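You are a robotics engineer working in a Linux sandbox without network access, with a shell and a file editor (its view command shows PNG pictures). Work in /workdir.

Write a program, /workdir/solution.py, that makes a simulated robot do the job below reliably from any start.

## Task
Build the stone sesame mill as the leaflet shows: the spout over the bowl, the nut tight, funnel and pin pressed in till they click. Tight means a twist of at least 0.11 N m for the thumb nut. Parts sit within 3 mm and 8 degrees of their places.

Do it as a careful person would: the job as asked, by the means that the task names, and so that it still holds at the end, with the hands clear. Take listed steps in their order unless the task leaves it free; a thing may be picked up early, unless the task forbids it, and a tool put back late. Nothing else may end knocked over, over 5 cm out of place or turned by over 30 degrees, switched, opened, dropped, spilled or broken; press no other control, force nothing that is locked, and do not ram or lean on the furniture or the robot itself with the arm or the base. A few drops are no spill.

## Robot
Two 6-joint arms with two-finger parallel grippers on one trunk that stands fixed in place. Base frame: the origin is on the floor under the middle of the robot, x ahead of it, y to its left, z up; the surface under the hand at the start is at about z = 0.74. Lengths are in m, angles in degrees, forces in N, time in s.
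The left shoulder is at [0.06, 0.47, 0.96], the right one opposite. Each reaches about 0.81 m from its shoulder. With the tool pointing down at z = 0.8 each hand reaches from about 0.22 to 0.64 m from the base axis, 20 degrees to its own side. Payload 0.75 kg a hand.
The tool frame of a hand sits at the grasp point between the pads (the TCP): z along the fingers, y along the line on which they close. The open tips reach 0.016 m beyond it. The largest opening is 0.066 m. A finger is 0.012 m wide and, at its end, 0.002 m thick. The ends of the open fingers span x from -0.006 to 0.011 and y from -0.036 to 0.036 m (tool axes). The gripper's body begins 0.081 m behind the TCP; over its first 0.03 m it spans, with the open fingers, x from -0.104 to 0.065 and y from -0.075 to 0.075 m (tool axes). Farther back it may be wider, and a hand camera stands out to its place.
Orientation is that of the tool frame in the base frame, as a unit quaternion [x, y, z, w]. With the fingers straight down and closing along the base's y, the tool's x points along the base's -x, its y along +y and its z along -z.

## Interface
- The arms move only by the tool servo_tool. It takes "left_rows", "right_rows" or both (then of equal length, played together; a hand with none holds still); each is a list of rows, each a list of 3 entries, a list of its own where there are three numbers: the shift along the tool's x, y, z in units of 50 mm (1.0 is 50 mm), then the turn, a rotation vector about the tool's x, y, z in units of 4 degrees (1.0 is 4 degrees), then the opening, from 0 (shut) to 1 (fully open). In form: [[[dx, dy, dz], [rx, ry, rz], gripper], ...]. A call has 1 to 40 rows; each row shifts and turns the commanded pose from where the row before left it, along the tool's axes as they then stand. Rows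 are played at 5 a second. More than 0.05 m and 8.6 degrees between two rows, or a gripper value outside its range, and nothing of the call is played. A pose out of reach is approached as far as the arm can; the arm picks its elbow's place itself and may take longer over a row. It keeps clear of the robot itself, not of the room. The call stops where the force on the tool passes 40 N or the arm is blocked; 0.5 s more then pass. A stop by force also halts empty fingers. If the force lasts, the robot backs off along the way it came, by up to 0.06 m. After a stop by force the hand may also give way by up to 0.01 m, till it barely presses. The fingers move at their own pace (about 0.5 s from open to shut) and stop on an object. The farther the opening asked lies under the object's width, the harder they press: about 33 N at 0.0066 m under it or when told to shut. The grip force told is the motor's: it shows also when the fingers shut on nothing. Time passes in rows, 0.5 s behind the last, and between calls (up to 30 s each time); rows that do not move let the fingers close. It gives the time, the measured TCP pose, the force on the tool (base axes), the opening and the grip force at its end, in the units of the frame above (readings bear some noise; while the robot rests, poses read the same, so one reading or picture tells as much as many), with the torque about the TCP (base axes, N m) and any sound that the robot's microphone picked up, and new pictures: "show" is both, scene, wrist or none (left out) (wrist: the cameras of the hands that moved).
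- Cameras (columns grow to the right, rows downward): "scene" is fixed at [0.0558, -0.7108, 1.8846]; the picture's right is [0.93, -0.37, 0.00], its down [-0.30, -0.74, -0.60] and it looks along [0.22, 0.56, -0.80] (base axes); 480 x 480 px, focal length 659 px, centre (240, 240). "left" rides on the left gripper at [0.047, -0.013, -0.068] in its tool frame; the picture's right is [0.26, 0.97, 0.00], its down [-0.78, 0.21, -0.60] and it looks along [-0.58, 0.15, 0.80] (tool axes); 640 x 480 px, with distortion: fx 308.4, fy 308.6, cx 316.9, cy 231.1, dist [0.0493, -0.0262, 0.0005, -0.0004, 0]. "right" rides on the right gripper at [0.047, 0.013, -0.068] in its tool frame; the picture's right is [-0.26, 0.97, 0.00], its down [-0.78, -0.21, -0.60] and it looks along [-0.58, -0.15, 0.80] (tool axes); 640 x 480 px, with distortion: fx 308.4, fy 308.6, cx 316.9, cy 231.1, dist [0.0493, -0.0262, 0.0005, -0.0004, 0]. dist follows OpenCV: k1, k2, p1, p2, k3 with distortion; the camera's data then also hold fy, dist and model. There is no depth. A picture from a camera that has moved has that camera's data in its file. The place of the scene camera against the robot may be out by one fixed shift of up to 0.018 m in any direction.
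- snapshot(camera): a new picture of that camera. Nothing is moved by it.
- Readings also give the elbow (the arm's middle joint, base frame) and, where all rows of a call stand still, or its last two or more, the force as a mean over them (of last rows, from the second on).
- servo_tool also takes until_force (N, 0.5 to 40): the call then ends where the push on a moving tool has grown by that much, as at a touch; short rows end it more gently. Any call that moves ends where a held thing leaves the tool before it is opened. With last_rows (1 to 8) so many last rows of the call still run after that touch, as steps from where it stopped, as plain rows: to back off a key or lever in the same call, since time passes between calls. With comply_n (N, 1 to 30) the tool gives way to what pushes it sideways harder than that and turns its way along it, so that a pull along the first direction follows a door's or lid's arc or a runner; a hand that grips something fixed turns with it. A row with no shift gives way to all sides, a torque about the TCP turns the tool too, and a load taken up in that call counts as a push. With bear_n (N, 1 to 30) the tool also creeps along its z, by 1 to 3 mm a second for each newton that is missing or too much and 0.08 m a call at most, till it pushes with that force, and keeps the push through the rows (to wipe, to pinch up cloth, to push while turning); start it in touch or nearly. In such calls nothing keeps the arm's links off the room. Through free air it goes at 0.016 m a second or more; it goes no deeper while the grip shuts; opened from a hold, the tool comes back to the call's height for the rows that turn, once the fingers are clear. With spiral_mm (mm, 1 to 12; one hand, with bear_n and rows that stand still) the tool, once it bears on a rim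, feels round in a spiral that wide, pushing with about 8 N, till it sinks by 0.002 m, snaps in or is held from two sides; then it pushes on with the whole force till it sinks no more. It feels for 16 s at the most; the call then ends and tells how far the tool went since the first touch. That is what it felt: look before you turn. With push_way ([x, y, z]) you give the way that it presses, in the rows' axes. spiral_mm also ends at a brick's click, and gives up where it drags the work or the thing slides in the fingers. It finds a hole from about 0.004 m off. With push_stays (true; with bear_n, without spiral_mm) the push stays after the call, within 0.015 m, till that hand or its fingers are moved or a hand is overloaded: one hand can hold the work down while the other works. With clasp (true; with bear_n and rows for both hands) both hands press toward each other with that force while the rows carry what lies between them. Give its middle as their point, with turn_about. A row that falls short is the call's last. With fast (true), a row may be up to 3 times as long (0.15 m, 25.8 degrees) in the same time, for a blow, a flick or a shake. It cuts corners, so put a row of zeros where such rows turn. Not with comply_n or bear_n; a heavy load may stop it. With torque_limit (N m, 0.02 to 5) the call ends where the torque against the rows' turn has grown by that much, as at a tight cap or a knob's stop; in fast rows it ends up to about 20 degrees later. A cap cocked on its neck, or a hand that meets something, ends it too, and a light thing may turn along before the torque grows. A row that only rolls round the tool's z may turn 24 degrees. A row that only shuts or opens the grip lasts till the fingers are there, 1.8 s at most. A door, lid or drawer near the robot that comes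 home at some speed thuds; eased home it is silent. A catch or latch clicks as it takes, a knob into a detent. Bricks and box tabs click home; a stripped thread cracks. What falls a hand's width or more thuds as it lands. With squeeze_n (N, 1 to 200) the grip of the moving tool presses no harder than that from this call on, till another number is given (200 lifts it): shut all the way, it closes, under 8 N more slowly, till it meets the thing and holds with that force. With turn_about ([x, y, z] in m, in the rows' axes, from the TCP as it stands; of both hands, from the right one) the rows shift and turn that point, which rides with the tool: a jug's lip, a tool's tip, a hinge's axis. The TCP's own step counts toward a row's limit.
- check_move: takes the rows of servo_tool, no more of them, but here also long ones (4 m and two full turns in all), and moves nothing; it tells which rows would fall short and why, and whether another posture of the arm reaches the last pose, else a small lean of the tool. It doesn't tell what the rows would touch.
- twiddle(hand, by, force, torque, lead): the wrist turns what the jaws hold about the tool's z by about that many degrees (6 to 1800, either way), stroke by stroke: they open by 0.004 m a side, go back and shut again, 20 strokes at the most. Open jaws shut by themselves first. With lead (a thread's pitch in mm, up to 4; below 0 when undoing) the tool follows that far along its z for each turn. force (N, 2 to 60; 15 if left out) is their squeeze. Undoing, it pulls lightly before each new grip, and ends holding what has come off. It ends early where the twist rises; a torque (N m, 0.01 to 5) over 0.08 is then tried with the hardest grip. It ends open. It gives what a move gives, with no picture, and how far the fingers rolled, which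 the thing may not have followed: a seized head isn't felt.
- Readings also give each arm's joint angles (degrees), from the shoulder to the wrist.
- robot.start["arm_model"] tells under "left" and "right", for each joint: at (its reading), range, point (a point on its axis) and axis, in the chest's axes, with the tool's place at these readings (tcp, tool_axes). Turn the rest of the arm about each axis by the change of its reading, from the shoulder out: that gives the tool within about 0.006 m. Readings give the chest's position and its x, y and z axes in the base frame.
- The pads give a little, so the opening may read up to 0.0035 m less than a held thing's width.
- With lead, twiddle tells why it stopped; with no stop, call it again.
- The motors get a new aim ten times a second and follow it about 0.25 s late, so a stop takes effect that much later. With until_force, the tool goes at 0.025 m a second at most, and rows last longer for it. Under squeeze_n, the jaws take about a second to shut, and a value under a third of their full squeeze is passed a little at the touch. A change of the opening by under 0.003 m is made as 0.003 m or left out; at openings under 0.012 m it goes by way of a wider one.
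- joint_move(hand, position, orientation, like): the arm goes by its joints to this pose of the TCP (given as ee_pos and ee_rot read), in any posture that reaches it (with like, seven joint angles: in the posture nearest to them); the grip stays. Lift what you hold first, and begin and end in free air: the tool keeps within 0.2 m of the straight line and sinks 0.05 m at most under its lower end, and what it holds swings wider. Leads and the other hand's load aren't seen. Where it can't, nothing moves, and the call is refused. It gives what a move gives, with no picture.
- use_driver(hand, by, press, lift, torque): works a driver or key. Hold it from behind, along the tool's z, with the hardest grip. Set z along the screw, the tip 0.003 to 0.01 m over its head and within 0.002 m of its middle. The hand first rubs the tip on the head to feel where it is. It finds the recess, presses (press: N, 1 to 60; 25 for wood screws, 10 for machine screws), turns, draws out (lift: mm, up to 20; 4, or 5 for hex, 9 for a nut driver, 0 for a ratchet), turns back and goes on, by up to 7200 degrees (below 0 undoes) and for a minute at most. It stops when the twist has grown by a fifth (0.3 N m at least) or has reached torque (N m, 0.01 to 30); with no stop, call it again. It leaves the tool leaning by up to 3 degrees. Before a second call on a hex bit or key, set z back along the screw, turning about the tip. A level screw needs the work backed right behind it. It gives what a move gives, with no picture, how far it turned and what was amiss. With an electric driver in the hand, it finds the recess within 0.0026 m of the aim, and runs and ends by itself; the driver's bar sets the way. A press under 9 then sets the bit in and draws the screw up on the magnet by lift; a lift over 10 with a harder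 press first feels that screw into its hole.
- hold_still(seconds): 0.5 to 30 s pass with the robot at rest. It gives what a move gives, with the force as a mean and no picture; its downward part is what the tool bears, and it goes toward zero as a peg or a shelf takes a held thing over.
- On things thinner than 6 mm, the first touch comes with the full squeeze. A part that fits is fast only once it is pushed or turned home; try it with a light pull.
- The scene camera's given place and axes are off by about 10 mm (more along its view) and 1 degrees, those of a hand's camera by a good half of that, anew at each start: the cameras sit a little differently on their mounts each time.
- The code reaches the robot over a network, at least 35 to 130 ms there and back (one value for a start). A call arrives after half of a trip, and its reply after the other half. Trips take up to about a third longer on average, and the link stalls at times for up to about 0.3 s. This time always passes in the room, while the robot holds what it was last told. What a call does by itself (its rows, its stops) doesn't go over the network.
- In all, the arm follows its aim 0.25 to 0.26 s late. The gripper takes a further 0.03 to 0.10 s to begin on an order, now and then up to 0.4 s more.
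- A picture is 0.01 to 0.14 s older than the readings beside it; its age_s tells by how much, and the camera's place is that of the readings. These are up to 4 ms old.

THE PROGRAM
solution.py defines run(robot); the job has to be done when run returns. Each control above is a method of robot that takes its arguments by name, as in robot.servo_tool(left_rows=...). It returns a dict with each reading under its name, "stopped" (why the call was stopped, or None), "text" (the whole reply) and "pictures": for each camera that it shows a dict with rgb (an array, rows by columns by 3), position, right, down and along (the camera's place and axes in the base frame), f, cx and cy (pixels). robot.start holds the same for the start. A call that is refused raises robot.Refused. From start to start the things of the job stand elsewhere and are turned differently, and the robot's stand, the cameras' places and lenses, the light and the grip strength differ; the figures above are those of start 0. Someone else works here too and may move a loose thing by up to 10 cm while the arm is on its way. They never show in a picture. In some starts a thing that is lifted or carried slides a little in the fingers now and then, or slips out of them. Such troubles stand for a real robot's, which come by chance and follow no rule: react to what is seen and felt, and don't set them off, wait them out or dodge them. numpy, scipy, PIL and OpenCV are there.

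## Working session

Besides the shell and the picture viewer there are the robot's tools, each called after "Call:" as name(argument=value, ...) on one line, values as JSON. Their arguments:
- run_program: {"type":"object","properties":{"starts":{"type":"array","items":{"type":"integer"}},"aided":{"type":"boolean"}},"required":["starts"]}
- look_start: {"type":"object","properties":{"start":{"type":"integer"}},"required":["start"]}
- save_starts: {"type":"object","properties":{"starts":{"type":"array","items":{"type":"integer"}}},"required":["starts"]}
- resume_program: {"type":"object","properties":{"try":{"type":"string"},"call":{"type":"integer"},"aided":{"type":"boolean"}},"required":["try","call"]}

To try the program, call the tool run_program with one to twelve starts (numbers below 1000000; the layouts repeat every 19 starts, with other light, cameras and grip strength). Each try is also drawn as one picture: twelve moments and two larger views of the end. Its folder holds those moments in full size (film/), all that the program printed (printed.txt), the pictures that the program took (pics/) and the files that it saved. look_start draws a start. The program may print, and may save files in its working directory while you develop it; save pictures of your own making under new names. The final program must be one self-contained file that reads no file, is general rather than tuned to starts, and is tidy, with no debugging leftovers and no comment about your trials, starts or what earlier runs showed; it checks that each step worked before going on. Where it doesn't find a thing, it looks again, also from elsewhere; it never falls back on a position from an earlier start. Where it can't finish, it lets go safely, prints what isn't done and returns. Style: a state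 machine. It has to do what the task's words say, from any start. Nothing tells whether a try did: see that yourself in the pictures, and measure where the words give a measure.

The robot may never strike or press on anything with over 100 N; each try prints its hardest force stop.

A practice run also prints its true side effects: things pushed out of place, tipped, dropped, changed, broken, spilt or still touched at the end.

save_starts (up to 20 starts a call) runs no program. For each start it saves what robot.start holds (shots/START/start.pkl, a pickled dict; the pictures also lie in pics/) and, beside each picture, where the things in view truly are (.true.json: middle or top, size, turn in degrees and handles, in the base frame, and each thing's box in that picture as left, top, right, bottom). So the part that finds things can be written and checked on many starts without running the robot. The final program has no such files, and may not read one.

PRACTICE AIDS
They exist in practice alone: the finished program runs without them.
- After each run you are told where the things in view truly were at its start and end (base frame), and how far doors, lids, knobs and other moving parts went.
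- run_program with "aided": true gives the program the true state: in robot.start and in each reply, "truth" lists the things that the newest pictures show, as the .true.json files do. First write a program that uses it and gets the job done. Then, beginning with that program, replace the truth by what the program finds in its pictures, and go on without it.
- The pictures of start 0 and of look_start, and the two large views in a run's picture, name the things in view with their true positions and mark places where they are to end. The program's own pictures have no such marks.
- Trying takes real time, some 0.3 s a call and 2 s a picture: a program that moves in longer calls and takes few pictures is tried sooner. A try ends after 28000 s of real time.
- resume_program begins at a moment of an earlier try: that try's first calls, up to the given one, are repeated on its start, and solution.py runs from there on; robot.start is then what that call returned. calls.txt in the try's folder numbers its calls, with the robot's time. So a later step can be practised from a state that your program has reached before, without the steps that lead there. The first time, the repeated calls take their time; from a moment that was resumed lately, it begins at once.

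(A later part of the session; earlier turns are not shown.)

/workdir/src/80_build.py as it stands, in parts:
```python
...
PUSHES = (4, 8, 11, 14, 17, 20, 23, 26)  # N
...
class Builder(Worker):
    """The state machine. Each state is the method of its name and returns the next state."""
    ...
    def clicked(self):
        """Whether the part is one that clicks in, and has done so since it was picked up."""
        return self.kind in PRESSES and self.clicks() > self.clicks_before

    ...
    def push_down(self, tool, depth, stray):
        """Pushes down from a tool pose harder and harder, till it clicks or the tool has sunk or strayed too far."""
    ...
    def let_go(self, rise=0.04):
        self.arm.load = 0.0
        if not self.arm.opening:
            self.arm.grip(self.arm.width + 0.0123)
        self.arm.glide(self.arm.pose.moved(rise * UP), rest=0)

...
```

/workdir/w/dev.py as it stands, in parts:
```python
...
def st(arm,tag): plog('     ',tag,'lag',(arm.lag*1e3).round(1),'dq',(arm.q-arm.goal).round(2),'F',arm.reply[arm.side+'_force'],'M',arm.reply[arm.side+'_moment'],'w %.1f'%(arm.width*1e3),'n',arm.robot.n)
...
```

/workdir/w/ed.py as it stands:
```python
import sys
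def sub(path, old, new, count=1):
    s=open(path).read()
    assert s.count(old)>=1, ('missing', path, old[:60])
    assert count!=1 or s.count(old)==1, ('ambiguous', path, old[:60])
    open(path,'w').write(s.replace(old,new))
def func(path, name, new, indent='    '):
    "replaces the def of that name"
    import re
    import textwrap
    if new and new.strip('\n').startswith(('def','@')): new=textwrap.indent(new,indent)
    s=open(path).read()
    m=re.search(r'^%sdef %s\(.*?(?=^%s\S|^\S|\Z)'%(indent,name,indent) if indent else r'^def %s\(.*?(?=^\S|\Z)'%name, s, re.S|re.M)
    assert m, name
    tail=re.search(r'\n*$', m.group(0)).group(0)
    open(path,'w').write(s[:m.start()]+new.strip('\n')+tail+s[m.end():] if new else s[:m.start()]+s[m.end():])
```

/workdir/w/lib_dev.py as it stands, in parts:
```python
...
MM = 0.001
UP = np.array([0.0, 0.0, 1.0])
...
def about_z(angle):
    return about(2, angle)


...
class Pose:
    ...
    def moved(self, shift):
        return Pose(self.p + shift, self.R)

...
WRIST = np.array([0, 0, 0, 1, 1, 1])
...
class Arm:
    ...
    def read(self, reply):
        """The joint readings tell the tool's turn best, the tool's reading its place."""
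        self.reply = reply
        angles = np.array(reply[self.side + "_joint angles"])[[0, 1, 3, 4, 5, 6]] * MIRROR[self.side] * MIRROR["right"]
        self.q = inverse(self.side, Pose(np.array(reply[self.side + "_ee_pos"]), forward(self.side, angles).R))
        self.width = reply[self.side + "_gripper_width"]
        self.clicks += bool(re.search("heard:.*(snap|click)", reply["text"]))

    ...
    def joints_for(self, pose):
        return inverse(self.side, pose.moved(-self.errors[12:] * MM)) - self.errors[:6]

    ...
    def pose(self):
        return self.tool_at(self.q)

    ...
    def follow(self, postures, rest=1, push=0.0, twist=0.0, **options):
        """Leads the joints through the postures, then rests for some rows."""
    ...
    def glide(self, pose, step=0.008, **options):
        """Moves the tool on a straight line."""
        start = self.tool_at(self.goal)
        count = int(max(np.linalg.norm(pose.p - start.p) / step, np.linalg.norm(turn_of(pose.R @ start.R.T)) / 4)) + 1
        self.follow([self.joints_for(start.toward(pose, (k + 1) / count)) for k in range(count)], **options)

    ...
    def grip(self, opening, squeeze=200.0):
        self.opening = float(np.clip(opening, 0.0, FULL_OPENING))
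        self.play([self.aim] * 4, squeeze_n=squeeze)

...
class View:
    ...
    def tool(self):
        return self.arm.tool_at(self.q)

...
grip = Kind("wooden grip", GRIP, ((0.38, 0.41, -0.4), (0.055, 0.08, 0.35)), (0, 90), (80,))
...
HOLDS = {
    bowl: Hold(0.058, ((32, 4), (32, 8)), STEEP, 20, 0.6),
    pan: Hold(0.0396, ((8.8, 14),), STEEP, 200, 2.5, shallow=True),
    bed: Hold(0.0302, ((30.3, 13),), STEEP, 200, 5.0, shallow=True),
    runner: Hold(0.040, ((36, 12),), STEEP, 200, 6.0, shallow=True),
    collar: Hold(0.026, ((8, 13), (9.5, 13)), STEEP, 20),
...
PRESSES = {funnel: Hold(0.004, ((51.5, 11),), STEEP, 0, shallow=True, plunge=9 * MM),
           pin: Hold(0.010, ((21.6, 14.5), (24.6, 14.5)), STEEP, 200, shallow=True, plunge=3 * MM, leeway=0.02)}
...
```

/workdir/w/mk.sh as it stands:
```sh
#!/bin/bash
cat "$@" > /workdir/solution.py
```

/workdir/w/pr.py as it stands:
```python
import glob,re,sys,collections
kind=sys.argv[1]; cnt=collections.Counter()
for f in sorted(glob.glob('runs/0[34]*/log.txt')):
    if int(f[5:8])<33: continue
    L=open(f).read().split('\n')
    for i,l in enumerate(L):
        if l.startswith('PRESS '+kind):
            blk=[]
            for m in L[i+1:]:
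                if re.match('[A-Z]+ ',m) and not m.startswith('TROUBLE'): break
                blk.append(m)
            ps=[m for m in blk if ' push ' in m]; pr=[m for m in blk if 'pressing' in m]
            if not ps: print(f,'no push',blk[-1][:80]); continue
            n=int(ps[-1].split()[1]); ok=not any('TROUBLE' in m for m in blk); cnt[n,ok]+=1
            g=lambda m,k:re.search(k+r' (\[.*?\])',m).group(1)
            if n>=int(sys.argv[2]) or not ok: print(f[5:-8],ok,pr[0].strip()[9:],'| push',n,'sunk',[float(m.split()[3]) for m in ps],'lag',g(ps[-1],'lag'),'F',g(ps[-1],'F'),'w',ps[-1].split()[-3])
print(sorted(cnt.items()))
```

```bash
cd /workdir; awk '/^PRESS funnel/{f=1} f' runs/042_start104/log.txt | head -50 | cut -c1-200; sed -n 56,110p w/dev.py; python w/pr.py funnel 0 | awk -F'|' '{print $1, $2}' | sed 's/sunk \[.*\] lag/lag/' | cut -c1-150 | sort -k3,3 -k5,5n | head -80
```

```text
PRESS funnel n 595 t 1620
   pressing left lean 10 [-46.  45.  55.   3.  71. -45.]
   refit funnel sup 0.66 n 78 moved [-0.9 -0.2  1.6] [ 0. -0.  0.]
      down 14 lag [ 0.4  1.4 -6. ] dq [ 0.4   0.61  0.01 -0.75  0.09  0.45] F [6.4, -6.3, 4.0] M [0.15, 0.33, 0.01] w 14.9 n 599
      down 0 lag [ 0.5  0.9 -1.3] dq [ 0.16  0.06  0.14 -0.13 -0.11  0.27] F [5.8, -5.6, 3.1] M [0.15, 0.31, 0.03] w 14.9 n 600
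      push 4 sunk -0.6 lag [-1.1  1.5 -2.1] dq [-0.01 -0.19  0.73  0.11 -0.37 -0.31] F [2.0, -1.7, 3.5] M [0.09, 0.09, 0.02] w 14.9 n 602
      push 8 sunk 2.1 lag [-2.7  2.7 -2.9] dq [-0.08 -0.36  1.18  0.21 -0.34 -0.35] F [3.0, -2.6, 9.9] M [-0.02, 0.03, -0.03] w 14.2 n 603
      push 11 sunk 5.0 lag [-3.2  2.5 -0.4] dq [-0.1  -0.38  0.69  0.09  0.36  0.1 ] F [5.9, -7.2, 16.3] M [0.22, 0.0, -0.03] w 14.2 n 604
      push 14 sunk 5.4 lag [-3.1  2.5 -0.2] dq [-0.1  -0.45  0.78  0.09  0.24  0.11] F [2.3, -2.9, 17.9] M [0.01, -0.07, -0.04] w 14.2 n 605
      push 17 sunk 5.6 lag [-3.1  2.4 -0.4] dq [-0.1  -0.35  0.64  0.07  0.37  0.03] F [4.5, -6.5, 12.6] M [-0.07, -0.31, -0.13] w 13.5 n 606
      push 20 sunk 6.0 lag [-3.7  2.6 -0.3] dq [-0.05 -0.61  1.07 -0.13  0.01  0.17] F [7.4, -9.2, 18.3] M [0.38, 0.19, -0.04] w 13.5 n 607
      push 23 sunk 6.3 lag [-4.   2.5 -0.2] dq [-0.16 -0.51  0.89  0.07  0.29 -0.33] F [9.8, -9.7, 19.9] M [0.28, 0.25, -0.03] w 13.2 n 608
      push 26 sunk 6.5 lag [-4.   3.  -0.5] dq [-0.06 -0.49  0.88 -0.13  0.37  0.07] F [4.1, -4.4, 23.8] M [0.43, 0.07, -0.02] w 13.2 n 609
TROUBLE the funnel doesn't click
RECOVER funnel n 611 t 1676
CHOOSE funnel n 611 t 1676
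FIND_MILL funnel n 611 t 1676
   refit base sup 0.53 n 140 moved [ 0.2 -1.7 -0.9] [-0.2  0.1 -0. ]
CHOOSE funnel n 661 t 1797
LOCATE funnel n 661 t 1797
   on seat sup 0.21 [-0.5  1.7  5.9] tilt 2.4
   inspect funnel left sup 0.16 moved [  -4.3    7.2 -134. ] tilt 60 yaw -59.9  hover -3.6 [0.4346 0.098  0.7498] [0.417, 0.106, 0.928] -178.0
   seek funnel [([0.448, 0.133, 0.763], 0.092, 0.15, 0.047)]
   call 680 servo_tool ['heard: thud']
   seek funnel [([0.339, 0.25, 0.758], 0.176, 0.4, 0.166)]
   inspect funnel left sup 0.40 moved [-0.5 -0.5  0.6] tilt 71 yaw 110.6  hover 0.7 [0.3383 0.2493 0.7582] [0.345, 0.247, 0.76] -146.0
PLAN funnel n 719 t 1930
   move 6.1 left True lean 28 [-1.6  0.3 47.4]
AIM funnel n 719 t 1931
   refit runner stone sup 0.57 n 229 moved [ 0.6  0.  -0.7] [-0.   0.  -0.9]
   runner turned by 0.1
PICK funnel n 723 t 1940
   refit base sup 0.36 n 65 moved [-0.4  2.6  0.3] [-0.  -0.1 -0.3]
   refit funnel sup 0.42 n 139 moved [-0.1  0.4  0.9] [ 0.2  0.1 -0. ]
   refit funnel sup 0.38 n 413 moved [0.1 0.1 0. ] [0.  0.  0.1]
      down 14 lag [-0.1  1.9 -2.1] dq [ 0.14  0.38  0.21 -1.02  0.15  0.99] F [-4.2, 1.5, 7.0] M [0.32, 0.19, -0.03] w 43.9 n 728
      down 0 lag [-1.9  1.  -0.7] dq [-0.16  0.01  0.46 -0.99  0.12  0.52] F [-4.0, 2.5, 6.5] M [0.25, 0.13, -0.07] w 43.9 n 729
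      down 14 lag [ 0.1 -0.7 -0.9] dq [-0.1   0.27 -0.15 -0.11  0.07  0.25] F [-4.3, 1.9, 7.0] M [0.29, 0.12, -0.06] w 43.9 n 731
      down 0 lag [-0.9 -0.6 -0.1] dq [-0.27 -0.11  0.04 -0.06 -0.27 -0.09] F [-4.4, 1.5, 6.7] M [0.26, 0.16, -0.08] w 43.9 n 732
   refit funnel sup 0.39 n 565 moved [-0.2 -0.   0.3] [ 0.   0.  -0.1]
      shut lag [ 0.2 -1.2 -0.7] dq [-0.24  0.25 -0.13 -0.41  0.13  0.39] F [-4.5, 1.1, 7.0] M [0.26, 0.19, -0.07] w 32.7 n 734
   in hand sup 0.50/0.45 [21.2  0.1 42.1] moved [ 0.3 -0.2 -0.7] [ 0.3 -0.2 -0.3] wide [ 0.5 -0.3 -1.1] [ 0.3 -0.2 -0.2] w 32.7 n 104 105
CARRY funnel n 736 t 1960
      over lag [ -6.2   1.7 -13.8] dq [ 0.2   1.48 -0.64 -2.01  2.72  2.14] F [-8.5, 9.8, -1.2] M [-0.22, -0.08, 0.09] w 32.7 n 738
   in hand sup 0.61/0.65 [21.2  0.1 42.1] moved [ 0.5 -0.2 -0.8] [ 0.5 -0.4 -0.1] wide [ 0.6 -0.3 -0.8] [ 0.7 -0.3  0. ] w 32.7 n 106 106
   refit base sup 0.36 n 66 moved [-0.3  2.7  0.2] [-0.  -0.1 -0.2]
ENTER funnel n 740 t 1975
      down 14 lag [-1.  -0.7 -1.8] dq [-0.03  0.26 -0.19 -0.39  0.32  0.72] F [2.0, -1.9, 4.5] M [0.15, 0.27, -0.01] w 32.7 n 741
      down 0 lag [-1.3 -0.8  0.1] dq [-0.02 -0.03 -0.02 -0.6   0.14  0.57] F [1.4, -0.6, 5.3] M [0.25, 0.21, -0.02] w 32.7 n 742
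      down 14 lag [-1.  -0.8 -0.6] dq [-0.21 -0.04  0.23  0.29 -0.29 -0.54] F [0.6, -0.8, 5.0] M [0.25, 0.18, -0.04] w 32.7 n 744
def light(W):
    for a in W.arms: a.reply={k:v for k,v in a.reply.items() if k!='pictures'}
def checkpoint(W,state):
    if state.name in ('CHOOSE','TIGHTEN','ENTER','PRESS','FINISH','RECOVER','PLAN'):
        light(W); os.makedirs('ck',exist_ok=True)
        import gzip
        with gzip.open('ck/%d_%s_%s.pkl'%(W.robot.n,state.name,W.kind.name.split()[0] if W.kind else ''),'wb',1) as f:
            spots=W.scene.spots; W.scene.spots=None
            try: Pk(f).dump((W,state.name,W.robot.n))
            except Exception as e: plog('   no checkpoint',e)
            W.scene.spots=spots
def restore(path,robot=None):
    import gzip
    u=Un(gzip.open(path,'rb')); u.robot=robot; W,name,n=u.load(); W.scene.spots=area_spots(CELL,TABLE_TOP)
    if robot: robot.n=n
    if not hasattr(W,'arm'): W.arm=W.move.arm if W.move else W.arms[0]; W.tight=False; W.planner.whim=0; W.planner.random=np.random.default_rng(0)
    if not hasattr(W,'detours'): W.detours=Counter(); W.tight_at=0.2 if W.tight else None
    return W,State[name]
def dumpkeep(W):
    views=list({id(v):v for _,_,vs in KEEP for v in vs}.values())
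    dumpviews('v.pkl',W.arms,views,keep=[(k.name,(p.p,p.R),[[id(x) for x in views].index(id(v)) for v in vs]) for k,p,vs in KEEP])
def sideviews(W):
    kind,arm=W.kind,W.move.arm
    if kind not in (nut,funnel,pin,grip): return
    ob=W.partner(arm); sg=1 if ob.side=='right' else -1; vs=[]; part=arm.pose@W.move.held; W.scene.poses[kind]=part
    for tl in W.planner.vantages(ob,part.p,.2,[(10*sg,45),(-35*sg,45)]):
        W.go(ob,ob.joints_for(tl)); vs.append(ob.snapshot())
    W.park(ob); plog('   expected off',((part.p-W.move.goal.p)*1e3).round(1))
    W.refit(kind,vs,freedom(1.5,1.5,1,1),1); W.refit(SEATS[kind].on,vs,freedom(1,1,.2,.5),1)
def devrun(robot):
    robot=Tap(robot); path=open(HERE+'resume.txt').read().strip()
    W,state=restore(path,robot) if path else (Builder(robot),State.SURVEY)
    try: W.run(state)
    except Exception as e:
        import traceback; plog('CRASH',traceback.format_exc()); print('CRASH',repr(e))
    finally: dumpkeep(W)
[((8, True), 2), ((11, True), 52), ((14, True), 17), ((17, True), 2), ((26, False), 2)] 
033_start60 True left lean 0 [-49.  48.  50.   2.  80. 152.]   push 14 lag [-0.2  0.  -1.5] F [5.7, -7.3, 22.8] w 13.6
034_start73 True left lean 0 [-41.  48.  50.   2.  82. 149.]   push 11 lag [-0.2  0.2 -1.6] F [6.2, -5.0, 17.9] w 13.6
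034_start79 True left lean 0 [-49.  48.  50.   2.  80. 152.]   push 17 lag [-1.   0.1 -0.6] F [11.1, -13.7, 13.5] w 14.3
035_start83 True left lean 10 [-38.  45.  56.  -4.  74.  58.]   push 11 lag [ 0.2  0.6 -1.6] F [2.4, -3.1, 14.9] w 13.8
035_start85 True left lean 10 [-46.  45.  55.   3.  71. -46.]   push 11 lag [-0.6  0.5 -1.1] F [7.1, -7.3, 18.4] w 13.8
035_start88 True left lean 10 [-41.  46.  55.   2.  71.   0.]   push 11 lag [-1.8  2.5 -0.8] F [2.0, -1.1, 17.0] w 14.0
035_start89 True left lean 10 [-37.  48.  49.  -1.  74.   3.]   push 11 lag [-1.   1.2 -1.9] F [-2.2, 2.1, 15.5] w 13.7
036_start102 True left lean 10 [-38.  45.  56.  -4.  74.  59.]   push 11 lag [-2.   0.5 -0.9] F [6.5, -5.1, 17.8] w 13.9
036_start92 True left lean 10 [-38.  45.  55.  -8.  76.  64.]   push 14 lag [-0.2  1.  -0.6] F [-0.6, 1.1, 18.6] w 14.2
042_start104 False left lean 10 [-46.  45.  55.   3.  71. -45.]   push 26 lag [-4.   3.  -0.5] F [4.1, -4.4, 23.8] w 13.2
042_start104 True left lean 10 [-46.  45.  54.   3.  71. -45.]   push 14 lag [-0.7 -0.1 -0.8] F [6.3, -7.6, 18.9] w 14.5
042_start107 True left lean 10 [-40.  45.  55.   2.  71.   1.]   push 11 lag [-0.7  0.6 -1.1] F [6.7, -5.7, 17.7] w 14.3
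042_start108 True left lean 10 [-38.  48.  50.  -1.  74.   1.]   push 11 lag [-1.7  0.2 -0.9] F [6.7, -5.5, 18.7] w 14.1
042_start110 True left lean 10 [-51.  45.  55.  -0.  68. -14.]   push 14 lag [-0.   0.7 -0.7] F [-4.3, 5.0, 18.0] w 13.4
042_start111 True left lean 10 [-38.  45.  56.  -8.  75.  63.]   push 11 lag [-0.3  0.6 -1.4] F [-3.3, 2.1, 13.8] w 14.1
045_start128 True left lean 10 [-46.  45.  56.   3.  72. -34.]   push 11 lag [-0.7  0.8 -1.2] F [6.3, -7.1, 18.2] w 13.7
045_start130 True left lean 10 [-38.  45.  56.  -8.  75.  63.]   push 14 lag [-1.1  1.3 -0.6] F [-3.2, 1.7, 16.6] w 14.1
045_start136 True left lean 10 [-46.  45.  55.  -8.  73.  67.]   push 11 lag [-0.4  0.5 -1.2] F [-4.6, 3.3, 12.9] w 14.1
049_start155 True left lean 10 [-45.  45.  55.  -8.  74.  69.]   push 14 lag [-0.7  1.7 -0.8] F [4.9, -3.8, 19.6] w 14.4
049_start161 True left lean 10 [-46.  45.  55.   3.  71. -46.]   push 11 lag [-0.2  0.7 -1.3] F [6.5, -6.2, 18.7] w 14.4
049_start165 True left lean 10 [-38.  48.  50.  -1.  74.   1.]   push 14 lag [-1.3  1.  -0.7] F [-2.9, 1.6, 18.9] w 14.2
049_start168 True left lean 10 [-38.  45.  56.  -8.  75.  62.]   push 14 lag [-1.3  0.7 -0.8] F [-0.5, -1.2, 17.2] w 13.9
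049_start187 True left lean 10 [-38.  45.  55.  -8.  76.  64.]   push 14 lag [-0.5  1.  -1.2] F [5.9, -5.0, 20.5] w 13.8
035_start90 True left lean 20 [-42.  49.  50.   8.  64. -32.]   push 17 lag [-2.   2.5 -0.2] F [15.6, -13.8, 15.1] w 13.9
036_start100 True left lean 20 [-39.  46.  55.   8.  61. -30.]   push 8 lag [-1.4  0.6 -2.2] F [7.7, -4.8, 15.2] w 13.9
042_start109 True left lean 20 [-42.  49.  49.   7.  64. -29.]   push 11 lag [-1.5  1.9 -1.4] F [-3.6, 3.2, 13.6] w 14.2
045_start137 True left lean 20 [-32.  48.  53.   0.  61.  13.]   push 11 lag [-0.4  0.6 -1.3] F [-8.1, 4.8, 14.8] w 14.0
045_start138 True left lean 20 [-38.  46.  55.   7.  61. -29.]   push 11 lag [-1.8  1.  -1.4] F [3.4, -3.3, 17.1] w 14.0
049_start157 False left lean 20 [-38.  46.  55.   7.  61. -28.]   push 26 lag [-2.   2.4 -0.2] F [11.6, -10.1, 28.3] w 13.3
036_start95 True left lean 28 [-47.  51.  50.  14.  55. -23.]   push 11 lag [-1.5  0.7 -0.4] F [7.8, -8.5, 18.5] w 14.7
036_start97 True left lean 28 [-42.  48.  54.  13.  56. -40.]   push 11 lag [-1.8  0.4 -0.9] F [2.7, -4.3, 16.7] w 14.6
042_start114 True left lean 28 [-47.  50.  50.  15.  56. -24.]   push 11 lag [-0.7  0.6 -0.8] F [1.0, 0.5, 16.1] w 14.0
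045_start133 True left lean 28 [-47.  51.  49.  15.  56. -24.]   push 11 lag [-1.1  0.7 -0.9] F [4.3, -4.3, 18.5] w 13.9
045_start135 True left lean 28 [-42.  47.  55.  11.  55. -37.]   push 11 lag [-1.6  1.5 -0.5] F [-0.1, -1.8, 15.3] w 14.6
049_start152 True left lean 28 [-47.  50.  50.  14.  55. -23.]   push 11 lag [ 0.   1.  -1.2] F [-2.7, 3.5, 15.1] w 14.7
035_start76 True left lean 35 [-50.  49.  55.  28.  50. -44.]   push 11 lag [-1.6  0.  -1. ] F [4.5, -6.0, 16.5] w 14.4
036_start93 True left lean 35 [-47.  49.  55.  19.  47. -37.]   push 14 lag [-1.3  1.4 -0.4] F [2.6, -3.0, 18.4] w 13.6
042_start112 True left lean 35 [-47.  49.  54.  20.  49. -40.]   push 11 lag [-1.5  1.2 -1. ] F [-0.2, -0.4, 16.6] w 14.1
045_start131 True left lean 35 [-48.  51.  50.  24.  54. -50.]   push 11 lag [-1.8  1.2 -1. ] F [-4.6, 4.4, 14.3] w 14.7
049_start169 True left lean 35 [-48.  52.  50.  24.  54. -49.]   push 11 lag [-2.9  0.4 -1.1] F [0.7, -0.6, 15.1] w 14.3
034_start70 True left lean 45 [-28.  35.  84. -51.  36.  77.]   push 14 lag [-0.6  0.6 -1. ] F [0.2, 0.2, 16.8] w 14.5
034_start71 True left lean 45 [-28.  44.  68. -50.  48.  74.]   push 11 lag [-0.4  1.8 -0.3] F [-1.3, 1.9, 16.8] w 14.9
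033_start50 True left lean 50 [-30.  32.  91. -64.  32.  90.]   push 11 lag [ 0.3  0.7 -0.6] F [-1.6, 0.6, 15.4] w 14.3
033_start57 True left lean 50 [-31.  55.  50. -49.  64.  88.]   push 14 lag [ 0.9  1.9 -0.6] F [-4.2, 1.3, 19.0] w 14.8
033_start59 True left lean 50 [-30.  40.  78. -60.  29.  71.]   push 11 lag [ 0.5  2.4 -1.4] F [0.6, -0.7, 13.5] w 15.0
033_start62 True left lean 50 [-26.  36.  84. -63.  29.  82.]   push 11 lag [ 0.4  3.  -1.2] F [-4.1, 0.4, 13.7] w 14.8
034_start69 True left lean 50 [-30.  32.  91. -64.  32.  90.]   push 11 lag [ 0.5  2.2 -0.3] F [2.8, 0.0, 14.9] w 15.0
034_start81 True left lean 50 [-26.  37.  83. -63.  31.  82.]   push 11 lag [-1.  -0.3 -1.2] F [-1.0, 0.5, 13.4] w 15.4
034_start75 True left lean 55 [-38.  45.  71. -62.  32.  85.]   push 14 lag [ 1.3  1.6 -0.2] F [6.1, -3.3, 16.5] w 15.4
034_start78 True left lean 55 [-47.  41.  79.  66.  33. -93.]   push 14 lag [-2.2 -0.9 -0.4] F [0.0, -0.8, 18.1] w 15.0
035_start72 True left lean 55 [-55.  44.  74.  66.  31. -90.]   push 11 lag [-0.7 -0.5 -0.2] F [4.0, -4.8, 14.6] w 14.8
035_start87 True left lean 55 [-38.  44.  73. -68.  27.  85.]   push 11 lag [-0.7  0.1 -0.4] F [0.5, 1.1, 15.5] w 14.8
035_start91 True left lean 55 [-54.  43.  75.  66.  29. -88.]   push 11 lag [-2.3  0.9 -0.1] F [2.2, 0.5, 11.6] w 14.8
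036_start94 True left lean 55 [-38.  45.  73. -63.  30.  86.]   push 14 lag [0.  0.8 0.4] F [5.6, -3.6, 19.3] w 15.4
042_start106 True left lean 55 [-38.  45.  73. -67.  28.  84.]   push 11 lag [-0.3  2.5 -0.8] F [-2.5, 0.6, 13.2] w 15.2
042_start113 True left lean 55 [-37.  46.  71. -62.  33.  85.]   push 11 lag [2.3 1.9 0.2] F [4.7, -1.9, 14.6] w 14.9
045_start129 True left lean 55 [-55.  44.  74.  66.  32. -91.]   push 11 lag [-2.  -0.1  0.1] F [3.6, -3.1, 15.8] w 14.8
045_start132 True left lean 55 [-38.  45.  72. -63.  31.  86.]   push 11 lag [ 1.1  1.  -0.2] F [-7.2, 5.8, 15.3] w 14.9
033_start58 True left lean 60 [-56.  54.  58.  67.  36. -88.]   push 11 lag [-1.3 -0.6 -1.3] F [2.7, -4.8, 16.2] w 14.9
034_start77 True left lean 60 [-37.  53.  59. -72.  35.  86.]   push 14 lag [ 0.   1.3 -0.5] F [-0.4, -0.5, 18.7] w 15.4
036_start96 True left lean 60 [-56.  54.  58.  67.  36. -89.]   push 14 lag [ 0.6 -1.   1.5] F [2.6, -4.1, 21.6] w 14.8
042_start115 True left lean 60 [-50.  58.  51.  61.  30. -77.]   push 11 lag [-1.1  0.8  0.9] F [2.4, -2.6, 15.2] w 14.9
045_start134 True left lean 60 [-56.  54.  58.  67.  36. -89.]   push 8 lag [-0.4 -1.1  0.6] F [-3.6, 5.9, 14.0] w 15.0
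049_start153 True left lean 60 [-37.  54.  59. -73.  35.  88.]   push 11 lag [0.1 1.4 1. ] F [-0.5, 0.4, 15.5] w 15.0
049_start163 True left lean 60 [-34.  51.  64. -74.  31.  91.]   push 11 lag [0.2 0.1 0.1] F [3.6, -0.3, 16.6] w 14.8
runs/035_start84/log.txt no push TROUBLE the funnel isn't where it was 
035_start82 True right lean 28 [ 54.  47.  56. -14.  54.  36.]   push 11 lag [-1.7 -1.  -1.1] F [3.7, 5.1, 17.3] w 14.2
045_start139 True right lean 28 [ 54.  47.  56. -13.  53.  36.]   push 11 lag [-2.3 -0.4 -0.9] F [3.8, 5.7, 17.8] w 14.1
049_start158 True right lean 28 [ 54.  47.  56. -14.  54.  37.]   push 11 lag [-1.5 -0.3 -1.1] F [4.0, 4.6, 16.5] w 14.4
042_start105 True right lean 45 [ 40.  51.  55.  43.  48. -66.]   push 11 lag [ 1.2 -1.9 -0.4] F [-5.1, -3.7, 14.9] w 15.2
035_start86 True right lean 50 [ 39.  50.  61.  52.  43. -75.]   push 11 lag [ 2.1 -1.3 -0.4] F [-6.2, -5.1, 15.4] w 15.1
036_start103 True right lean 50 [ 32.  50.  59.  53.  44. -75.]   push 11 lag [ 1.  -3.1 -0.3] F [7.6, 5.0, 16.8] w 14.8
049_start160 True right lean 50 [ 32.  50.  61.  54.  43. -75.]   push 11 lag [-0.3 -1.9 -0.8] F [-1.5, -0.9, 15.3] w 14.8
035_start84 True right lean 55 [ 27.  56.  53.  59.  48. -81.]   push 11 lag [ 0.5 -0.5 -0.3] F [5.3, 1.7, 16.1] w 15.5
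034_start74 True right lean 60 [ 39.  58.  50.  62.  38. -84.]   push 11 lag [-0.2 -1.5 -0.8] F [6.2, 4.9, 15.6] w 15.2
034_start76 True right lean 60 [ 39.  57.  53.  67.  40. -82.]   push 11 lag [-1.  -0.4 -0.7] F [-11.1, -9.8, 16.9] w 15.5
```

```bash
cd /workdir; cat > w/ed8.py <<'EOF'
exec(open('w/ed.py').read())
func('src/80_build.py','let_go','''def let_go(self, rise=0.04):
    """Frees the fingers and raises the hand. Wedged in the funnel's mouth, they would take it along."""
    arm = self.arm
    arm.load = 0.0
    if not arm.opening:
        arm.grip(arm.width + 0.0123)
    elif self.kind is funnel and arm.opening < HOLDS[funnel].width:
        arm.grip(PRESSES[funnel].width)
    arm.glide(arm.pose.moved(rise * UP), rest=0)
''')
EOF
python w/ed8.py; cat > w/e12.py <<'EOF'
_choose=Builder.choose
def choose(self):
    if self.kind in self.built: return None
    return _choose(self)
Builder.choose=choose
run=devrun
EOF
echo /workdir/runs/049_start157/ck/553_PRESS_funnel.pkl > w/resume.txt; bash w/mk.sh src/*.py w/dev.py w/e12.py; python w/pr.py "handle pin" 20 | cut -c1-220
```

```text
runs/033_start58/log.txt no push TROUBLE the fingers missed the handle pin
runs/034_start81/log.txt no push TROUBLE the fingers missed the handle pin
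[]
```

Call:
resume_program(try="049_start157", call=553, aided=true)

```text
start 157: the program ran to its end; ended at 1538 s after 232 calls; force stops 0; side effects: none; picture: runs/050_start157/film.png
truly, at the start (base frame, m): mill base middle [0.499, 0.062, 0.826], turned -113.0 degrees; sesame bowl middle [0.607, -0.211, 0.761], turned -47.0 degrees; catch pan middle [0.398, 0.376, 0.756], turned -77.0 degrees; furrowed millstone middle [0.535, 0.548, 0.764], turned -127.0 degrees; runner stone middle [0.54, 0.333, 0.769], turned -77.0 degrees; brass collar middle [0.315, -0.103, 0.752], turned 95.0 degrees; wooden grip middle [0.43, -0.311, 0.771], turned -170.0 degrees; thumb nut middle [0.425, -0.374, 0.748], turned 68.0 degrees; copper funnel middle [0.296, -0.018, 0.752], turned 118.0 degrees; handle pin middle [0.434, -0.162, 0.756], turned -130.0 degrees; mill fittings board middle [0.455, -0.215, 0.751], turned -90.0 degrees; millstone board middle [0.452, 0.377, 0.744], turned -77.0 degrees
truly, at the end (base frame, m): mill base middle [0.499, 0.062, 0.826], turned -113.0 degrees; sesame bowl middle [0.47, -0.008, 0.779], turned -29.0 degrees; catch pan middle [0.507, 0.081, 0.814], turned -113.0 degrees; furrowed millstone middle [0.513, 0.094, 0.838], turned -111.0 degrees; runner stone middle [0.512, 0.094, 0.865], turned -114.0 degrees; brass collar middle [0.512, 0.094, 0.892], turned 161.0 degrees; wooden grip middle [0.43, -0.311, 0.771], turned -170.0 degrees; thumb nut middle [0.513, 0.094, 0.907], turned 54.0 degrees; copper funnel middle [0.527, 0.127, 0.882], turned -9.0 degrees; handle pin middle [0.437, -0.165, 0.756], turned -53.0 degrees; millstone board middle [0.452, 0.377, 0.744], turned -77.0 degrees;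 sesame mill leaflet middle [0.782, 0.104, 0.873], turned -88.0 degrees; mill fittings board middle [0.455, -0.215, 0.751], turned -90.0 degrees
Trouble in step PRESS (funnel): the funnel doesn't click
Trouble in step PRESS (funnel): the funnel doesn't click
Trouble in step PRESS (funnel): the funnel doesn't click
```

```bash
cd /workdir; cut -c1-200 runs/050_start157/log.txt
```

```text
PRESS funnel n 553 t 1043
   pressing left lean 20 [-38.  46.  55.   7.  61. -28.]
   refit funnel sup 0.63 n 87 moved [-0.9  0.2  1.3] [-0. -0. -0.]
      down 14 lag [-1.5 -1.1 -0.4] dq [-0.09 -0.01  0.03 -0.32  0.1   0.3 ] F [1.8, -1.2, 4.4] M [0.13, 0.25, 0.06] w 15.1 n 556
      down 0 lag [ 0.1 -0.   0.7] dq [-0.1  -0.04 -0.02  0.34  0.04 -0.23] F [2.5, -0.2, 5.6] M [0.1, 0.27, 0.06] w 15.1 n 557
      push 4 sunk 0.2 lag [-1.9  0.7 -3. ] dq [-0.19 -0.06  0.65  0.44 -0.23 -0.45] F [-1.3, 1.4, 5.8] M [-0.19, -0.16, 0.0] w 15.0 n 559
      push 8 sunk 3.2 lag [-3.2  0.6 -1.7] dq [-0.12 -0.06  0.26 -0.16  0.54 -0.02] F [3.8, -4.0, 14.1] M [0.19, 0.06, -0.04] w 14.5 n 560
      push 11 sunk 4.9 lag [-3.5  0.6 -0.8] dq [-0.14 -0.15  0.26 -0.18  0.64  0.  ] F [2.0, -2.1, 16.8] M [0.02, 0.0, -0.06] w 14.3 n 561
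      push 14 sunk 5.7 lag [-3.3  0.5 -0.4] dq [-0.13 -0.19  0.27 -0.2   0.57  0.04] F [0.9, 0.1, 20.9] M [0.11, 0.28, 0.0] w 13.9 n 562
      push 17 sunk 6.1 lag [-2.9  0.8 -0.6] dq [-0.11 -0.15  0.24 -0.1   0.55  0.05] F [6.0, -5.4, 17.5] M [0.0, 0.06, -0.03] w 13.5 n 563
      push 20 sunk 6.7 lag [-3.8  1.2 -0.4] dq [-0.14 -0.52  0.89 -0.    0.06 -0.15] F [8.4, -6.7, 20.0] M [0.13, 0.32, 0.03] w 13.3 n 564
      push 23 sunk 7.1 lag [-4.1  1.1 -0.3] dq [-0.15 -0.42  0.66 -0.1   0.4   0.03] F [6.6, -4.7, 22.5] M [0.03, 0.07, -0.03] w 13.3 n 565
      push 26 sunk 7.4 lag [-4.3  1.3 -0.2] dq [-0.21 -0.56  0.91  0.12  0.19 -0.23] F [-8.3, 6.6, 22.3] M [-0.1, -0.18, -0.05] w 13.2 n 566
TROUBLE the funnel doesn't click
RECOVER funnel n 569 t 1090
CHOOSE funnel n 569 t 1090
FIND_MILL funnel n 569 t 1091
   refit base sup 0.52 n 145 moved [ 0.2  1.4 -0.3] [-0.  -0.1  0.1]
CHOOSE funnel n 619 t 1173
LOCATE funnel n 619 t 1173
   on seat sup 0.49 [-0.7 -0.4  1.5] tilt 1.0
PRESS funnel n 623 t 1179
   pressing left lean 20 [-37.  45.  56.   3.  59. -16.]
   refit funnel sup 0.61 n 87 moved [-1.2 -0.   1.8] [ 0. -0. -0.]
      down 14 lag [-1.2  0.2  1. ] dq [-0.03 -0.28  0.28 -0.08 -0.02  0.19] F [1.0, 1.4, 2.8] M [0.1, 0.24, 0.05] w 15.1 n 626
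      down 0 lag [-0.7 -1.2  1.6] dq [-0.08 -0.12 -0.1  -0.2   0.1   0.32] F [0.1, -0.9, 3.2] M [0.1, 0.3, 0.05] w 15.1 n 627
      down 14 lag [-0.1 -0.2 -2.5] dq [-0.05  0.23  0.04  0.12 -0.08 -0.13] F [5.2, -3.3, 3.6] M [0.12, 0.25, 0.04] w 15.1 n 629
      down 0 lag [-0.4 -0.4  2.4] dq [-0.08 -0.27  0.06  0.1  -0.01  0.01] F [1.2, -0.8, 4.3] M [0.09, 0.29, -0.01] w 15.1 n 630
      down 14 lag [-0.5 -0.8  0.1] dq [-0.13  0.09 -0.18  0.12  0.19 -0.31] F [2.4, -1.5, 3.5] M [0.08, 0.26, 0.04] w 15.1 n 632
      down 0 lag [-1.1 -0.6  1.2] dq [-0.1  -0.25  0.23 -0.03 -0.1   0.01] F [1.5, -0.8, 4.1] M [0.12, 0.22, 0.02] w 15.1 n 633
      push 4 sunk 0.2 lag [-2.7  0.8 -3.5] dq [-0.09 -0.16  0.87  0.01 -0.34 -0.12] F [-2.0, 2.1, 4.9] M [-0.13, -0.03, -0.01] w 15.0 n 635
      push 8 sunk 3.6 lag [-2.7  2.3 -2. ] dq [-0.07 -0.24  0.67  0.27  0.24 -0.13] F [-2.5, 1.1, 13.0] M [-0.16, -0.1, 0.05] w 14.5 n 636
      push 11 sunk 5.6 lag [-2.8  2.4 -0.5] dq [-0.06 -0.28  0.43  0.24  0.62  0.02] F [3.7, -3.0, 18.1] M [0.27, 0.2, 0.02] w 14.3 n 637
      push 14 sunk 6.1 lag [-2.8  2.5 -0. ] dq [ 0.   -0.38  0.52  0.05  0.53  0.  ] F [6.1, -4.8, 23.0] M [0.46, 0.28, -0.04] w 14.3 n 638
      push 17 sunk 6.1 lag [-3.4  3.  -0.4] dq [ 0.13 -0.44  0.65 -0.37  0.56  0.14] F [8.6, -6.5, 16.7] M [0.19, 0.27, 0.0] w 13.8 n 639
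      push 20 sunk 6.5 lag [-3.4  3.  -0.6] dq [-0.02 -0.51  0.87  0.16  0.31 -0.33] F [10.2, -7.9, 20.0] M [0.23, 0.19, -0.05] w 13.7 n 640
      push 23 sunk 7.1 lag [-3.3  3.1 -0.1] dq [ 0.04 -0.64  1.04  0.02  0.07 -0.14] F [10.7, -8.5, 23.7] M [0.34, 0.24, 0.02] w 13.7 n 641
      push 26 sunk 7.2 lag [-3.2  3.1 -0.2] dq [ 0.03 -0.51  0.78  0.03  0.39 -0.05] F [6.3, -5.9, 25.3] M [0.15, -0.07, -0.05] w 13.7 n 642
TROUBLE the funnel doesn't click
RECOVER funnel n 645 t 1219
CHOOSE funnel n 645 t 1219
FIND_MILL funnel n 645 t 1219
   refit base sup 0.53 n 140 moved [ 0.   1.2 -0.5] [ 0.  -0.2  0.1]
CHOOSE funnel n 695 t 1304
LOCATE funnel n 695 t 1304
   on seat sup 0.44 [-0.8 -0.7  1.8] tilt 0.9
PRESS funnel n 699 t 1310
   pressing left lean 20 [-37.  45.  56.   3.  59. -16.]
   refit funnel sup 0.58 n 86 moved [-0.8  0.   1.7] [-0. -0. -0.]
      down 14 lag [ 0.4 -0.1  1.8] dq [ 0.   -0.21  0.1   0.05 -0.22 -0.35] F [1.4, -1.4, 3.9] M [0.08, 0.29, 0.03] w 14.9 n 702
      down 0 lag [-0.2  0.1  0.2] dq [ 0.02 -0.02 -0.03 -0.09  0.11  0.25] F [0.5, 0.2, 3.5] M [0.22, 0.2, 0.0] w 14.9 n 703
      push 4 sunk 0.5 lag [-1.3  1.  -3.6] dq [-0.08  0.04  0.58  0.31 -0.27 -0.16] F [-2.5, 3.0, 5.8] M [-0.08, -0.09, -0.03] w 14.7 n 705
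      push 8 sunk 4.1 lag [-1.9  1.7 -1.1] dq [-0.07 -0.13  0.34  0.27  0.33 -0.18] F [1.6, -0.4, 10.7] M [-0.15, -0.16, -0.03] w 14.3 n 706
      push 11 sunk 5.2 lag [-2.6  1.9 -1.5] dq [-0.1  -0.06  0.23  0.27  0.68 -0.19] F [4.3, -2.6, 19.0] M [0.22, 0.37, 0.0] w 13.9 n 707
      push 14 sunk 6.7 lag [-2.5  2.  -0.3] dq [-0.02 -0.26  0.38  0.06  0.53  0.02] F [3.2, -1.5, 20.8] M [0.31, 0.04, -0.06] w 13.9 n 708
      push 17 sunk 7.0 lag [-3.2  2.7  0. ] dq [ 0.12 -0.55  0.81 -0.36  0.28  0.08] F [8.3, -5.8, 17.2] M [0.08, 0.1, 0.01] w 13.7 n 709
      push 20 sunk 7.0 lag [-3.2  2.8 -0.3] dq [ 0.06 -0.54  0.87 -0.14  0.22  0.02] F [8.4, -6.8, 22.1] M [0.19, 0.38, 0.0] w 13.5 n 710
      push 23 sunk 7.3 lag [-3.7  3.3 -0.3] dq [ 0.06 -0.48  0.71 -0.14  0.62  0.12] F [8.0, -6.1, 23.3] M [0.18, 0.14, -0.05] w 13.3 n 711
      push 26 sunk 7.6 lag [-3.5  3.4 -0.1] dq [ 0.13 -0.61  0.94 -0.27  0.32  0.5 ] F [9.9, -8.6, 28.2] M [0.41, 0.3, -0.01] w 13.3 n 712
TROUBLE the funnel doesn't click
RECOVER funnel n 715 t 1357
CHOOSE funnel n 715 t 1357
FIND_MILL funnel n 715 t 1357
   refit base sup 0.49 n 145 moved [-0.   1.3 -0.1] [ 0.  -0.2  0.2]
CHOOSE funnel n 765 t 1445
LOCATE funnel n 765 t 1445
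   on seat sup 0.47 [-0.4 -0.6  1.9] tilt 1.0
PRESS funnel n 769 t 1452
   pressing left lean 20 [-37.  45.  56.   3.  59. -16.]
   refit funnel sup 0.62 n 86 moved [-0.9 -0.5  1.6] [-0. -0. -0.]
      down 14 lag [-0.1  0.4  0.8] dq [-0.05 -0.33  0.5   0.27 -0.48 -0.12] F [2.1, -1.8, 4.9] M [0.1, 0.28, 0.0] w 14.9 n 772
      down 0 lag [ 0.1 -0.1  0.5] dq [-0.08  0.06 -0.19  0.24  0.22 -0.06] F [-0.1, -0.2, 3.6] M [0.1, 0.29, 0.02] w 14.9 n 773
      push 4 sunk -0.6 lag [-1.6  0.9 -4.5] dq [-0.07  0.19  0.43  0.15 -0.05  0.12] F [9.6, -5.9, 8.0] M [0.13, 0.2, 0.0] w 14.4 n 775
      push 8 sunk 4.5 lag [-2.2  1.2 -1.8] dq [-0.09 -0.07  0.36  0.14  0.29  0.08] F [6.9, -6.5, 15.8] M [0.25, 0.34, -0.01] w 13.9 n 776
   call 777 servo_tool ['heard: snap']
      push 11 sunk 6.3 lag [-2.3  1.4 -0.6] dq [ 0.03 -0.24  0.42 -0.22  0.29  0.14] F [8.3, -5.6, 18.4] M [0.32, 0.26, -0.05] w 13.7 n 777
VERIFY funnel n 780 t 1472
   refit runner stone sup 0.50 n 148 moved [-0.9 -0.7 -0.3] [-0.  0. -0.]
   refit funnel sup 0.47 n 176 moved [ 0.4 -0.   1. ] [ 0.8 -0.   0. ]
   refit funnel sup 0.45 n 177 moved [-3.4  1.8  1. ] [ 0.8 -0.1 -0. ]
   refit funnel sup 0.47 n 176 moved [ 4.3 -1.4  1. ] [0.8 0.3 0. ]
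   TRUTH base [0.499, 0.062, 0.826] -113.0 0 | runner stone [  0.  -1. 125.] yaw -1 tilt 0 | copper funnel [-36.   0. 142.] yaw 104 tilt 0
   turned by -0.7
CHOOSE funnel n 785 t 1479
```

```bash
cd /workdir; cat > w/ed9.py <<'EOF'
exec(open('w/ed.py').read())
func('src/80_build.py','push_down','''def push_down(self, tool, depth, stray):
    """Pushes down from a tool pose harder and harder, till it clicks or the tool has sunk or strayed too far.
    The tall funnel jams if it is pushed aslant, so there the aim leads against the hand's drift."""
    arm, sag, lead = self.arm, self.arm.sag, np.zeros(3)
    for push in PUSHES:
        gone, force = arm.pose.p - tool.p, arm.reply[arm.side + "_force"][2]
        if self.clicked() or -gone[2] > depth or np.hypot(*gone[:2]) > stray or force > 31:
            break
        lead -= 0.7 * gone * [1, 1, 0] * (self.kind is funnel)
        aim = tool.moved(lead + min(gone[2], 0) * UP)
        sways = [about_z(phase) @ [1.5 * MM, 0, 0] for phase in range(0, 360, 45) if push > 16] + [np.zeros(3)]
        arm.follow([arm.joints_for(aim.moved(sway)) for sway in sways], push=push, rest=2)
        arm.sag = arm.sag - 0.6 * (arm.q - arm.goal) * WRIST
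        st(arm, 'push %d sunk %.1f aside %s' % (push, -gone[2] * 1e3, ((arm.pose.p - tool.p)[:2] * 1e3).round(1)))  # DEV
    arm.sag = sag
''')
EOF
python w/ed9.py; cat > w/e12.py <<'EOF'
Builder.verify=lambda self: None
Builder.recover=lambda self: None
run=devrun
EOF
bash w/mk.sh src/*.py w/dev.py w/e12.py
```

```text
(no output)
```

Call:
resume_program(try="049_start157", call=553, aided=true)

```text
start 157: the program ran to its end; ended at 1114 s after 15 calls; force stops 0; side effects: none; picture: runs/051_start157/film.png
truly, at the start (base frame, m): mill base middle [0.499, 0.062, 0.826], turned -113.0 degrees; sesame bowl middle [0.607, -0.211, 0.761], turned -47.0 degrees; catch pan middle [0.398, 0.376, 0.756], turned -77.0 degrees; furrowed millstone middle [0.535, 0.548, 0.764], turned -127.0 degrees; runner stone middle [0.54, 0.333, 0.769], turned -77.0 degrees; brass collar middle [0.315, -0.103, 0.752], turned 95.0 degrees; wooden grip middle [0.43, -0.311, 0.771], turned -170.0 degrees; thumb nut middle [0.425, -0.374, 0.748], turned 68.0 degrees; copper funnel middle [0.296, -0.018, 0.752], turned 118.0 degrees; handle pin middle [0.434, -0.162, 0.756], turned -130.0 degrees; mill fittings board middle [0.455, -0.215, 0.751], turned -90.0 degrees; millstone board middle [0.452, 0.377, 0.744], turned -77.0 degrees
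truly, at the end (base frame, m): mill base middle [0.499, 0.062, 0.826], turned -113.0 degrees; sesame bowl middle [0.47, -0.008, 0.779], turned -29.0 degrees; catch pan middle [0.507, 0.081, 0.814], turned -112.0 degrees; furrowed millstone middle [0.513, 0.094, 0.838], turned -110.0 degrees; runner stone middle [0.512, 0.094, 0.865], turned -113.0 degrees; brass collar middle [0.513, 0.094, 0.892], turned 162.0 degrees; wooden grip middle [0.43, -0.311, 0.771], turned -170.0 degrees; thumb nut middle [0.513, 0.094, 0.907], turned 54.0 degrees; copper funnel middle [0.526, 0.128, 0.882], turned -12.0 degrees; handle pin middle [0.437, -0.165, 0.756], turned -53.0 degrees; sesame mill leaflet middle [0.782, 0.104, 0.873], turned -88.0 degrees; millstone board middle [0.452, 0.377, 0.744], turned -77.0 degrees; mill fittings board middle [0.455, -0.215, 0.751], turned -90.0 degrees
```

```bash
cd /workdir; cut -c1-220 runs/051_start157/log.txt
```

```text
PRESS funnel n 553 t 1
   pressing left lean 20 [-38.  46.  55.   7.  61. -28.]
   refit funnel sup 0.64 n 87 moved [-0.9  0.2  1.4] [-0. -0. -0.]
      down 14 lag [-1.7 -1.2  0.7] dq [-0.14 -0.   -0.19 -0.23  0.41  0.55] F [2.4, -1.7, 4.1] M [0.13, 0.25, 0.06] w 15.1 n 556
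      down 0 lag [-1.4 -1.4  1.5] dq [-0.13 -0.07 -0.22 -0.25  0.37  0.34] F [0.8, 0.8, 5.0] M [0.09, 0.26, 0.06] w 15.1 n 557
      down 14 lag [-1.3 -0.4 -3.6] dq [-0.13  0.16  0.36  0.06 -0.2  -0.33] F [-7.4, 6.0, -1.2] M [-0.25, -0.18, -0.03] w 15.1 n 559
      down 0 lag [-0.6 -0.9  1.9] dq [-0.1  -0.08 -0.23 -0.06  0.28 -0.04] F [0.7, -0.4, 3.2] M [0.07, 0.22, 0.03] w 15.1 n 560
      push 4 sunk -1.8 aside [0.5 3.3] lag [ 0.1  2.5 -0.7] dq [ 0.2   0.    0.06 -0.04  0.32  0.05] F [6.1, -6.0, 1.0] M [-0.14, -0.2, -0.03] w 15.1 n 562
      push 8 sunk 0.7 aside [-0.7  3. ] lag [-0.8  4.5 -3.9] dq [ 0.3  -0.03  0.66  0.01  0.12  0.14] F [-7.7, 5.8, 8.0] M [0.15, 0.17, 0.03] w 14.7 n 563
      push 11 sunk 4.6 aside [0.9 1.4] lag [ 0.3  5.  -2. ] dq [ 0.37 -0.15  0.56  0.11  0.1   0.31] F [-9.1, 6.7, 12.1] M [-0.05, 0.04, -0.06] w 14.3 n 564
   call 565 servo_tool ['heard: snap']
      push 14 sunk 6.6 aside [0.9 1.2] lag [ 1.   5.8 -0.6] dq [ 0.35 -0.25  0.52  0.53  0.21 -0.04] F [7.9, -4.2, 21.9] M [0.28, 0.39, -0.02] w 14.1 n 565
VERIFY funnel n 568 t 33
```

Call:
resume_program(try="049_start157", call=553, aided=true)

```text
start 157: the program ran to its end; ended at 1114 s after 15 calls; force stops 0; side effects: none; picture: runs/052_start157/film.png
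truly, at the start (base frame, m): mill base middle [0.499, 0.062, 0.826], turned -113.0 degrees; sesame bowl middle [0.607, -0.211, 0.761], turned -47.0 degrees; catch pan middle [0.398, 0.376, 0.756], turned -77.0 degrees; furrowed millstone middle [0.535, 0.548, 0.764], turned -127.0 degrees; runner stone middle [0.54, 0.333, 0.769], turned -77.0 degrees; brass collar middle [0.315, -0.103, 0.752], turned 95.0 degrees; wooden grip middle [0.43, -0.311, 0.771], turned -170.0 degrees; thumb nut middle [0.425, -0.374, 0.748], turned 68.0 degrees; copper funnel middle [0.296, -0.018, 0.752], turned 118.0 degrees; handle pin middle [0.434, -0.162, 0.756], turned -130.0 degrees; mill fittings board middle [0.455, -0.215, 0.751], turned -90.0 degrees; millstone board middle [0.452, 0.377, 0.744], turned -77.0 degrees
truly, at the end (base frame, m): mill base middle [0.499, 0.062, 0.826], turned -113.0 degrees; sesame bowl middle [0.47, -0.008, 0.779], turned -29.0 degrees; catch pan middle [0.507, 0.081, 0.814], turned -112.0 degrees; furrowed millstone middle [0.513, 0.094, 0.838], turned -110.0 degrees; runner stone middle [0.512, 0.094, 0.865], turned -113.0 degrees; brass collar middle [0.513, 0.094, 0.892], turned 161.0 degrees; wooden grip middle [0.43, -0.311, 0.771], turned -170.0 degrees; thumb nut middle [0.513, 0.094, 0.907], turned 54.0 degrees; copper funnel middle [0.527, 0.127, 0.882], turned -17.0 degrees; handle pin middle [0.437, -0.165, 0.756], turned -53.0 degrees; sesame mill leaflet middle [0.782, 0.104, 0.873], turned -88.0 degrees; millstone board middle [0.452, 0.377, 0.744], turned -77.0 degrees; mill fittings board middle [0.455, -0.215, 0.751], turned -90.0 degrees
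```

Call:
resume_program(try="049_start157", call=553, aided=true)

```text
start 157: the program ran to its end; ended at 1122 s after 20 calls; force stops 0; side effects: none; picture: runs/053_start157/film.png
truly, at the start (base frame, m): mill base middle [0.499, 0.062, 0.826], turned -113.0 degrees; sesame bowl middle [0.607, -0.211, 0.761], turned -47.0 degrees; catch pan middle [0.398, 0.376, 0.756], turned -77.0 degrees; furrowed millstone middle [0.535, 0.548, 0.764], turned -127.0 degrees; runner stone middle [0.54, 0.333, 0.769], turned -77.0 degrees; brass collar middle [0.315, -0.103, 0.752], turned 95.0 degrees; wooden grip middle [0.43, -0.311, 0.771], turned -170.0 degrees; thumb nut middle [0.425, -0.374, 0.748], turned 68.0 degrees; copper funnel middle [0.296, -0.018, 0.752], turned 118.0 degrees; handle pin middle [0.434, -0.162, 0.756], turned -130.0 degrees; mill fittings board middle [0.455, -0.215, 0.751], turned -90.0 degrees; millstone board middle [0.452, 0.377, 0.744], turned -77.0 degrees
truly, at the end (base frame, m): mill base middle [0.499, 0.062, 0.826], turned -113.0 degrees; sesame bowl middle [0.47, -0.008, 0.779], turned -29.0 degrees; catch pan middle [0.507, 0.081, 0.814], turned -112.0 degrees; furrowed millstone middle [0.513, 0.094, 0.838], turned -110.0 degrees; runner stone middle [0.512, 0.094, 0.865], turned -113.0 degrees; brass collar middle [0.513, 0.094, 0.892], turned 161.0 degrees; wooden grip middle [0.43, -0.311, 0.771], turned -170.0 degrees; thumb nut middle [0.513, 0.094, 0.907], turned 54.0 degrees; copper funnel middle [0.526, 0.127, 0.882], turned -16.0 degrees; handle pin middle [0.437, -0.165, 0.756], turned -53.0 degrees; sesame mill leaflet middle [0.782, 0.104, 0.873], turned -88.0 degrees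; millstone board middle [0.452, 0.377, 0.744], turned -77.0 degrees; mill fittings board middle [0.455, -0.215, 0.751], turned -90.0 degrees
```

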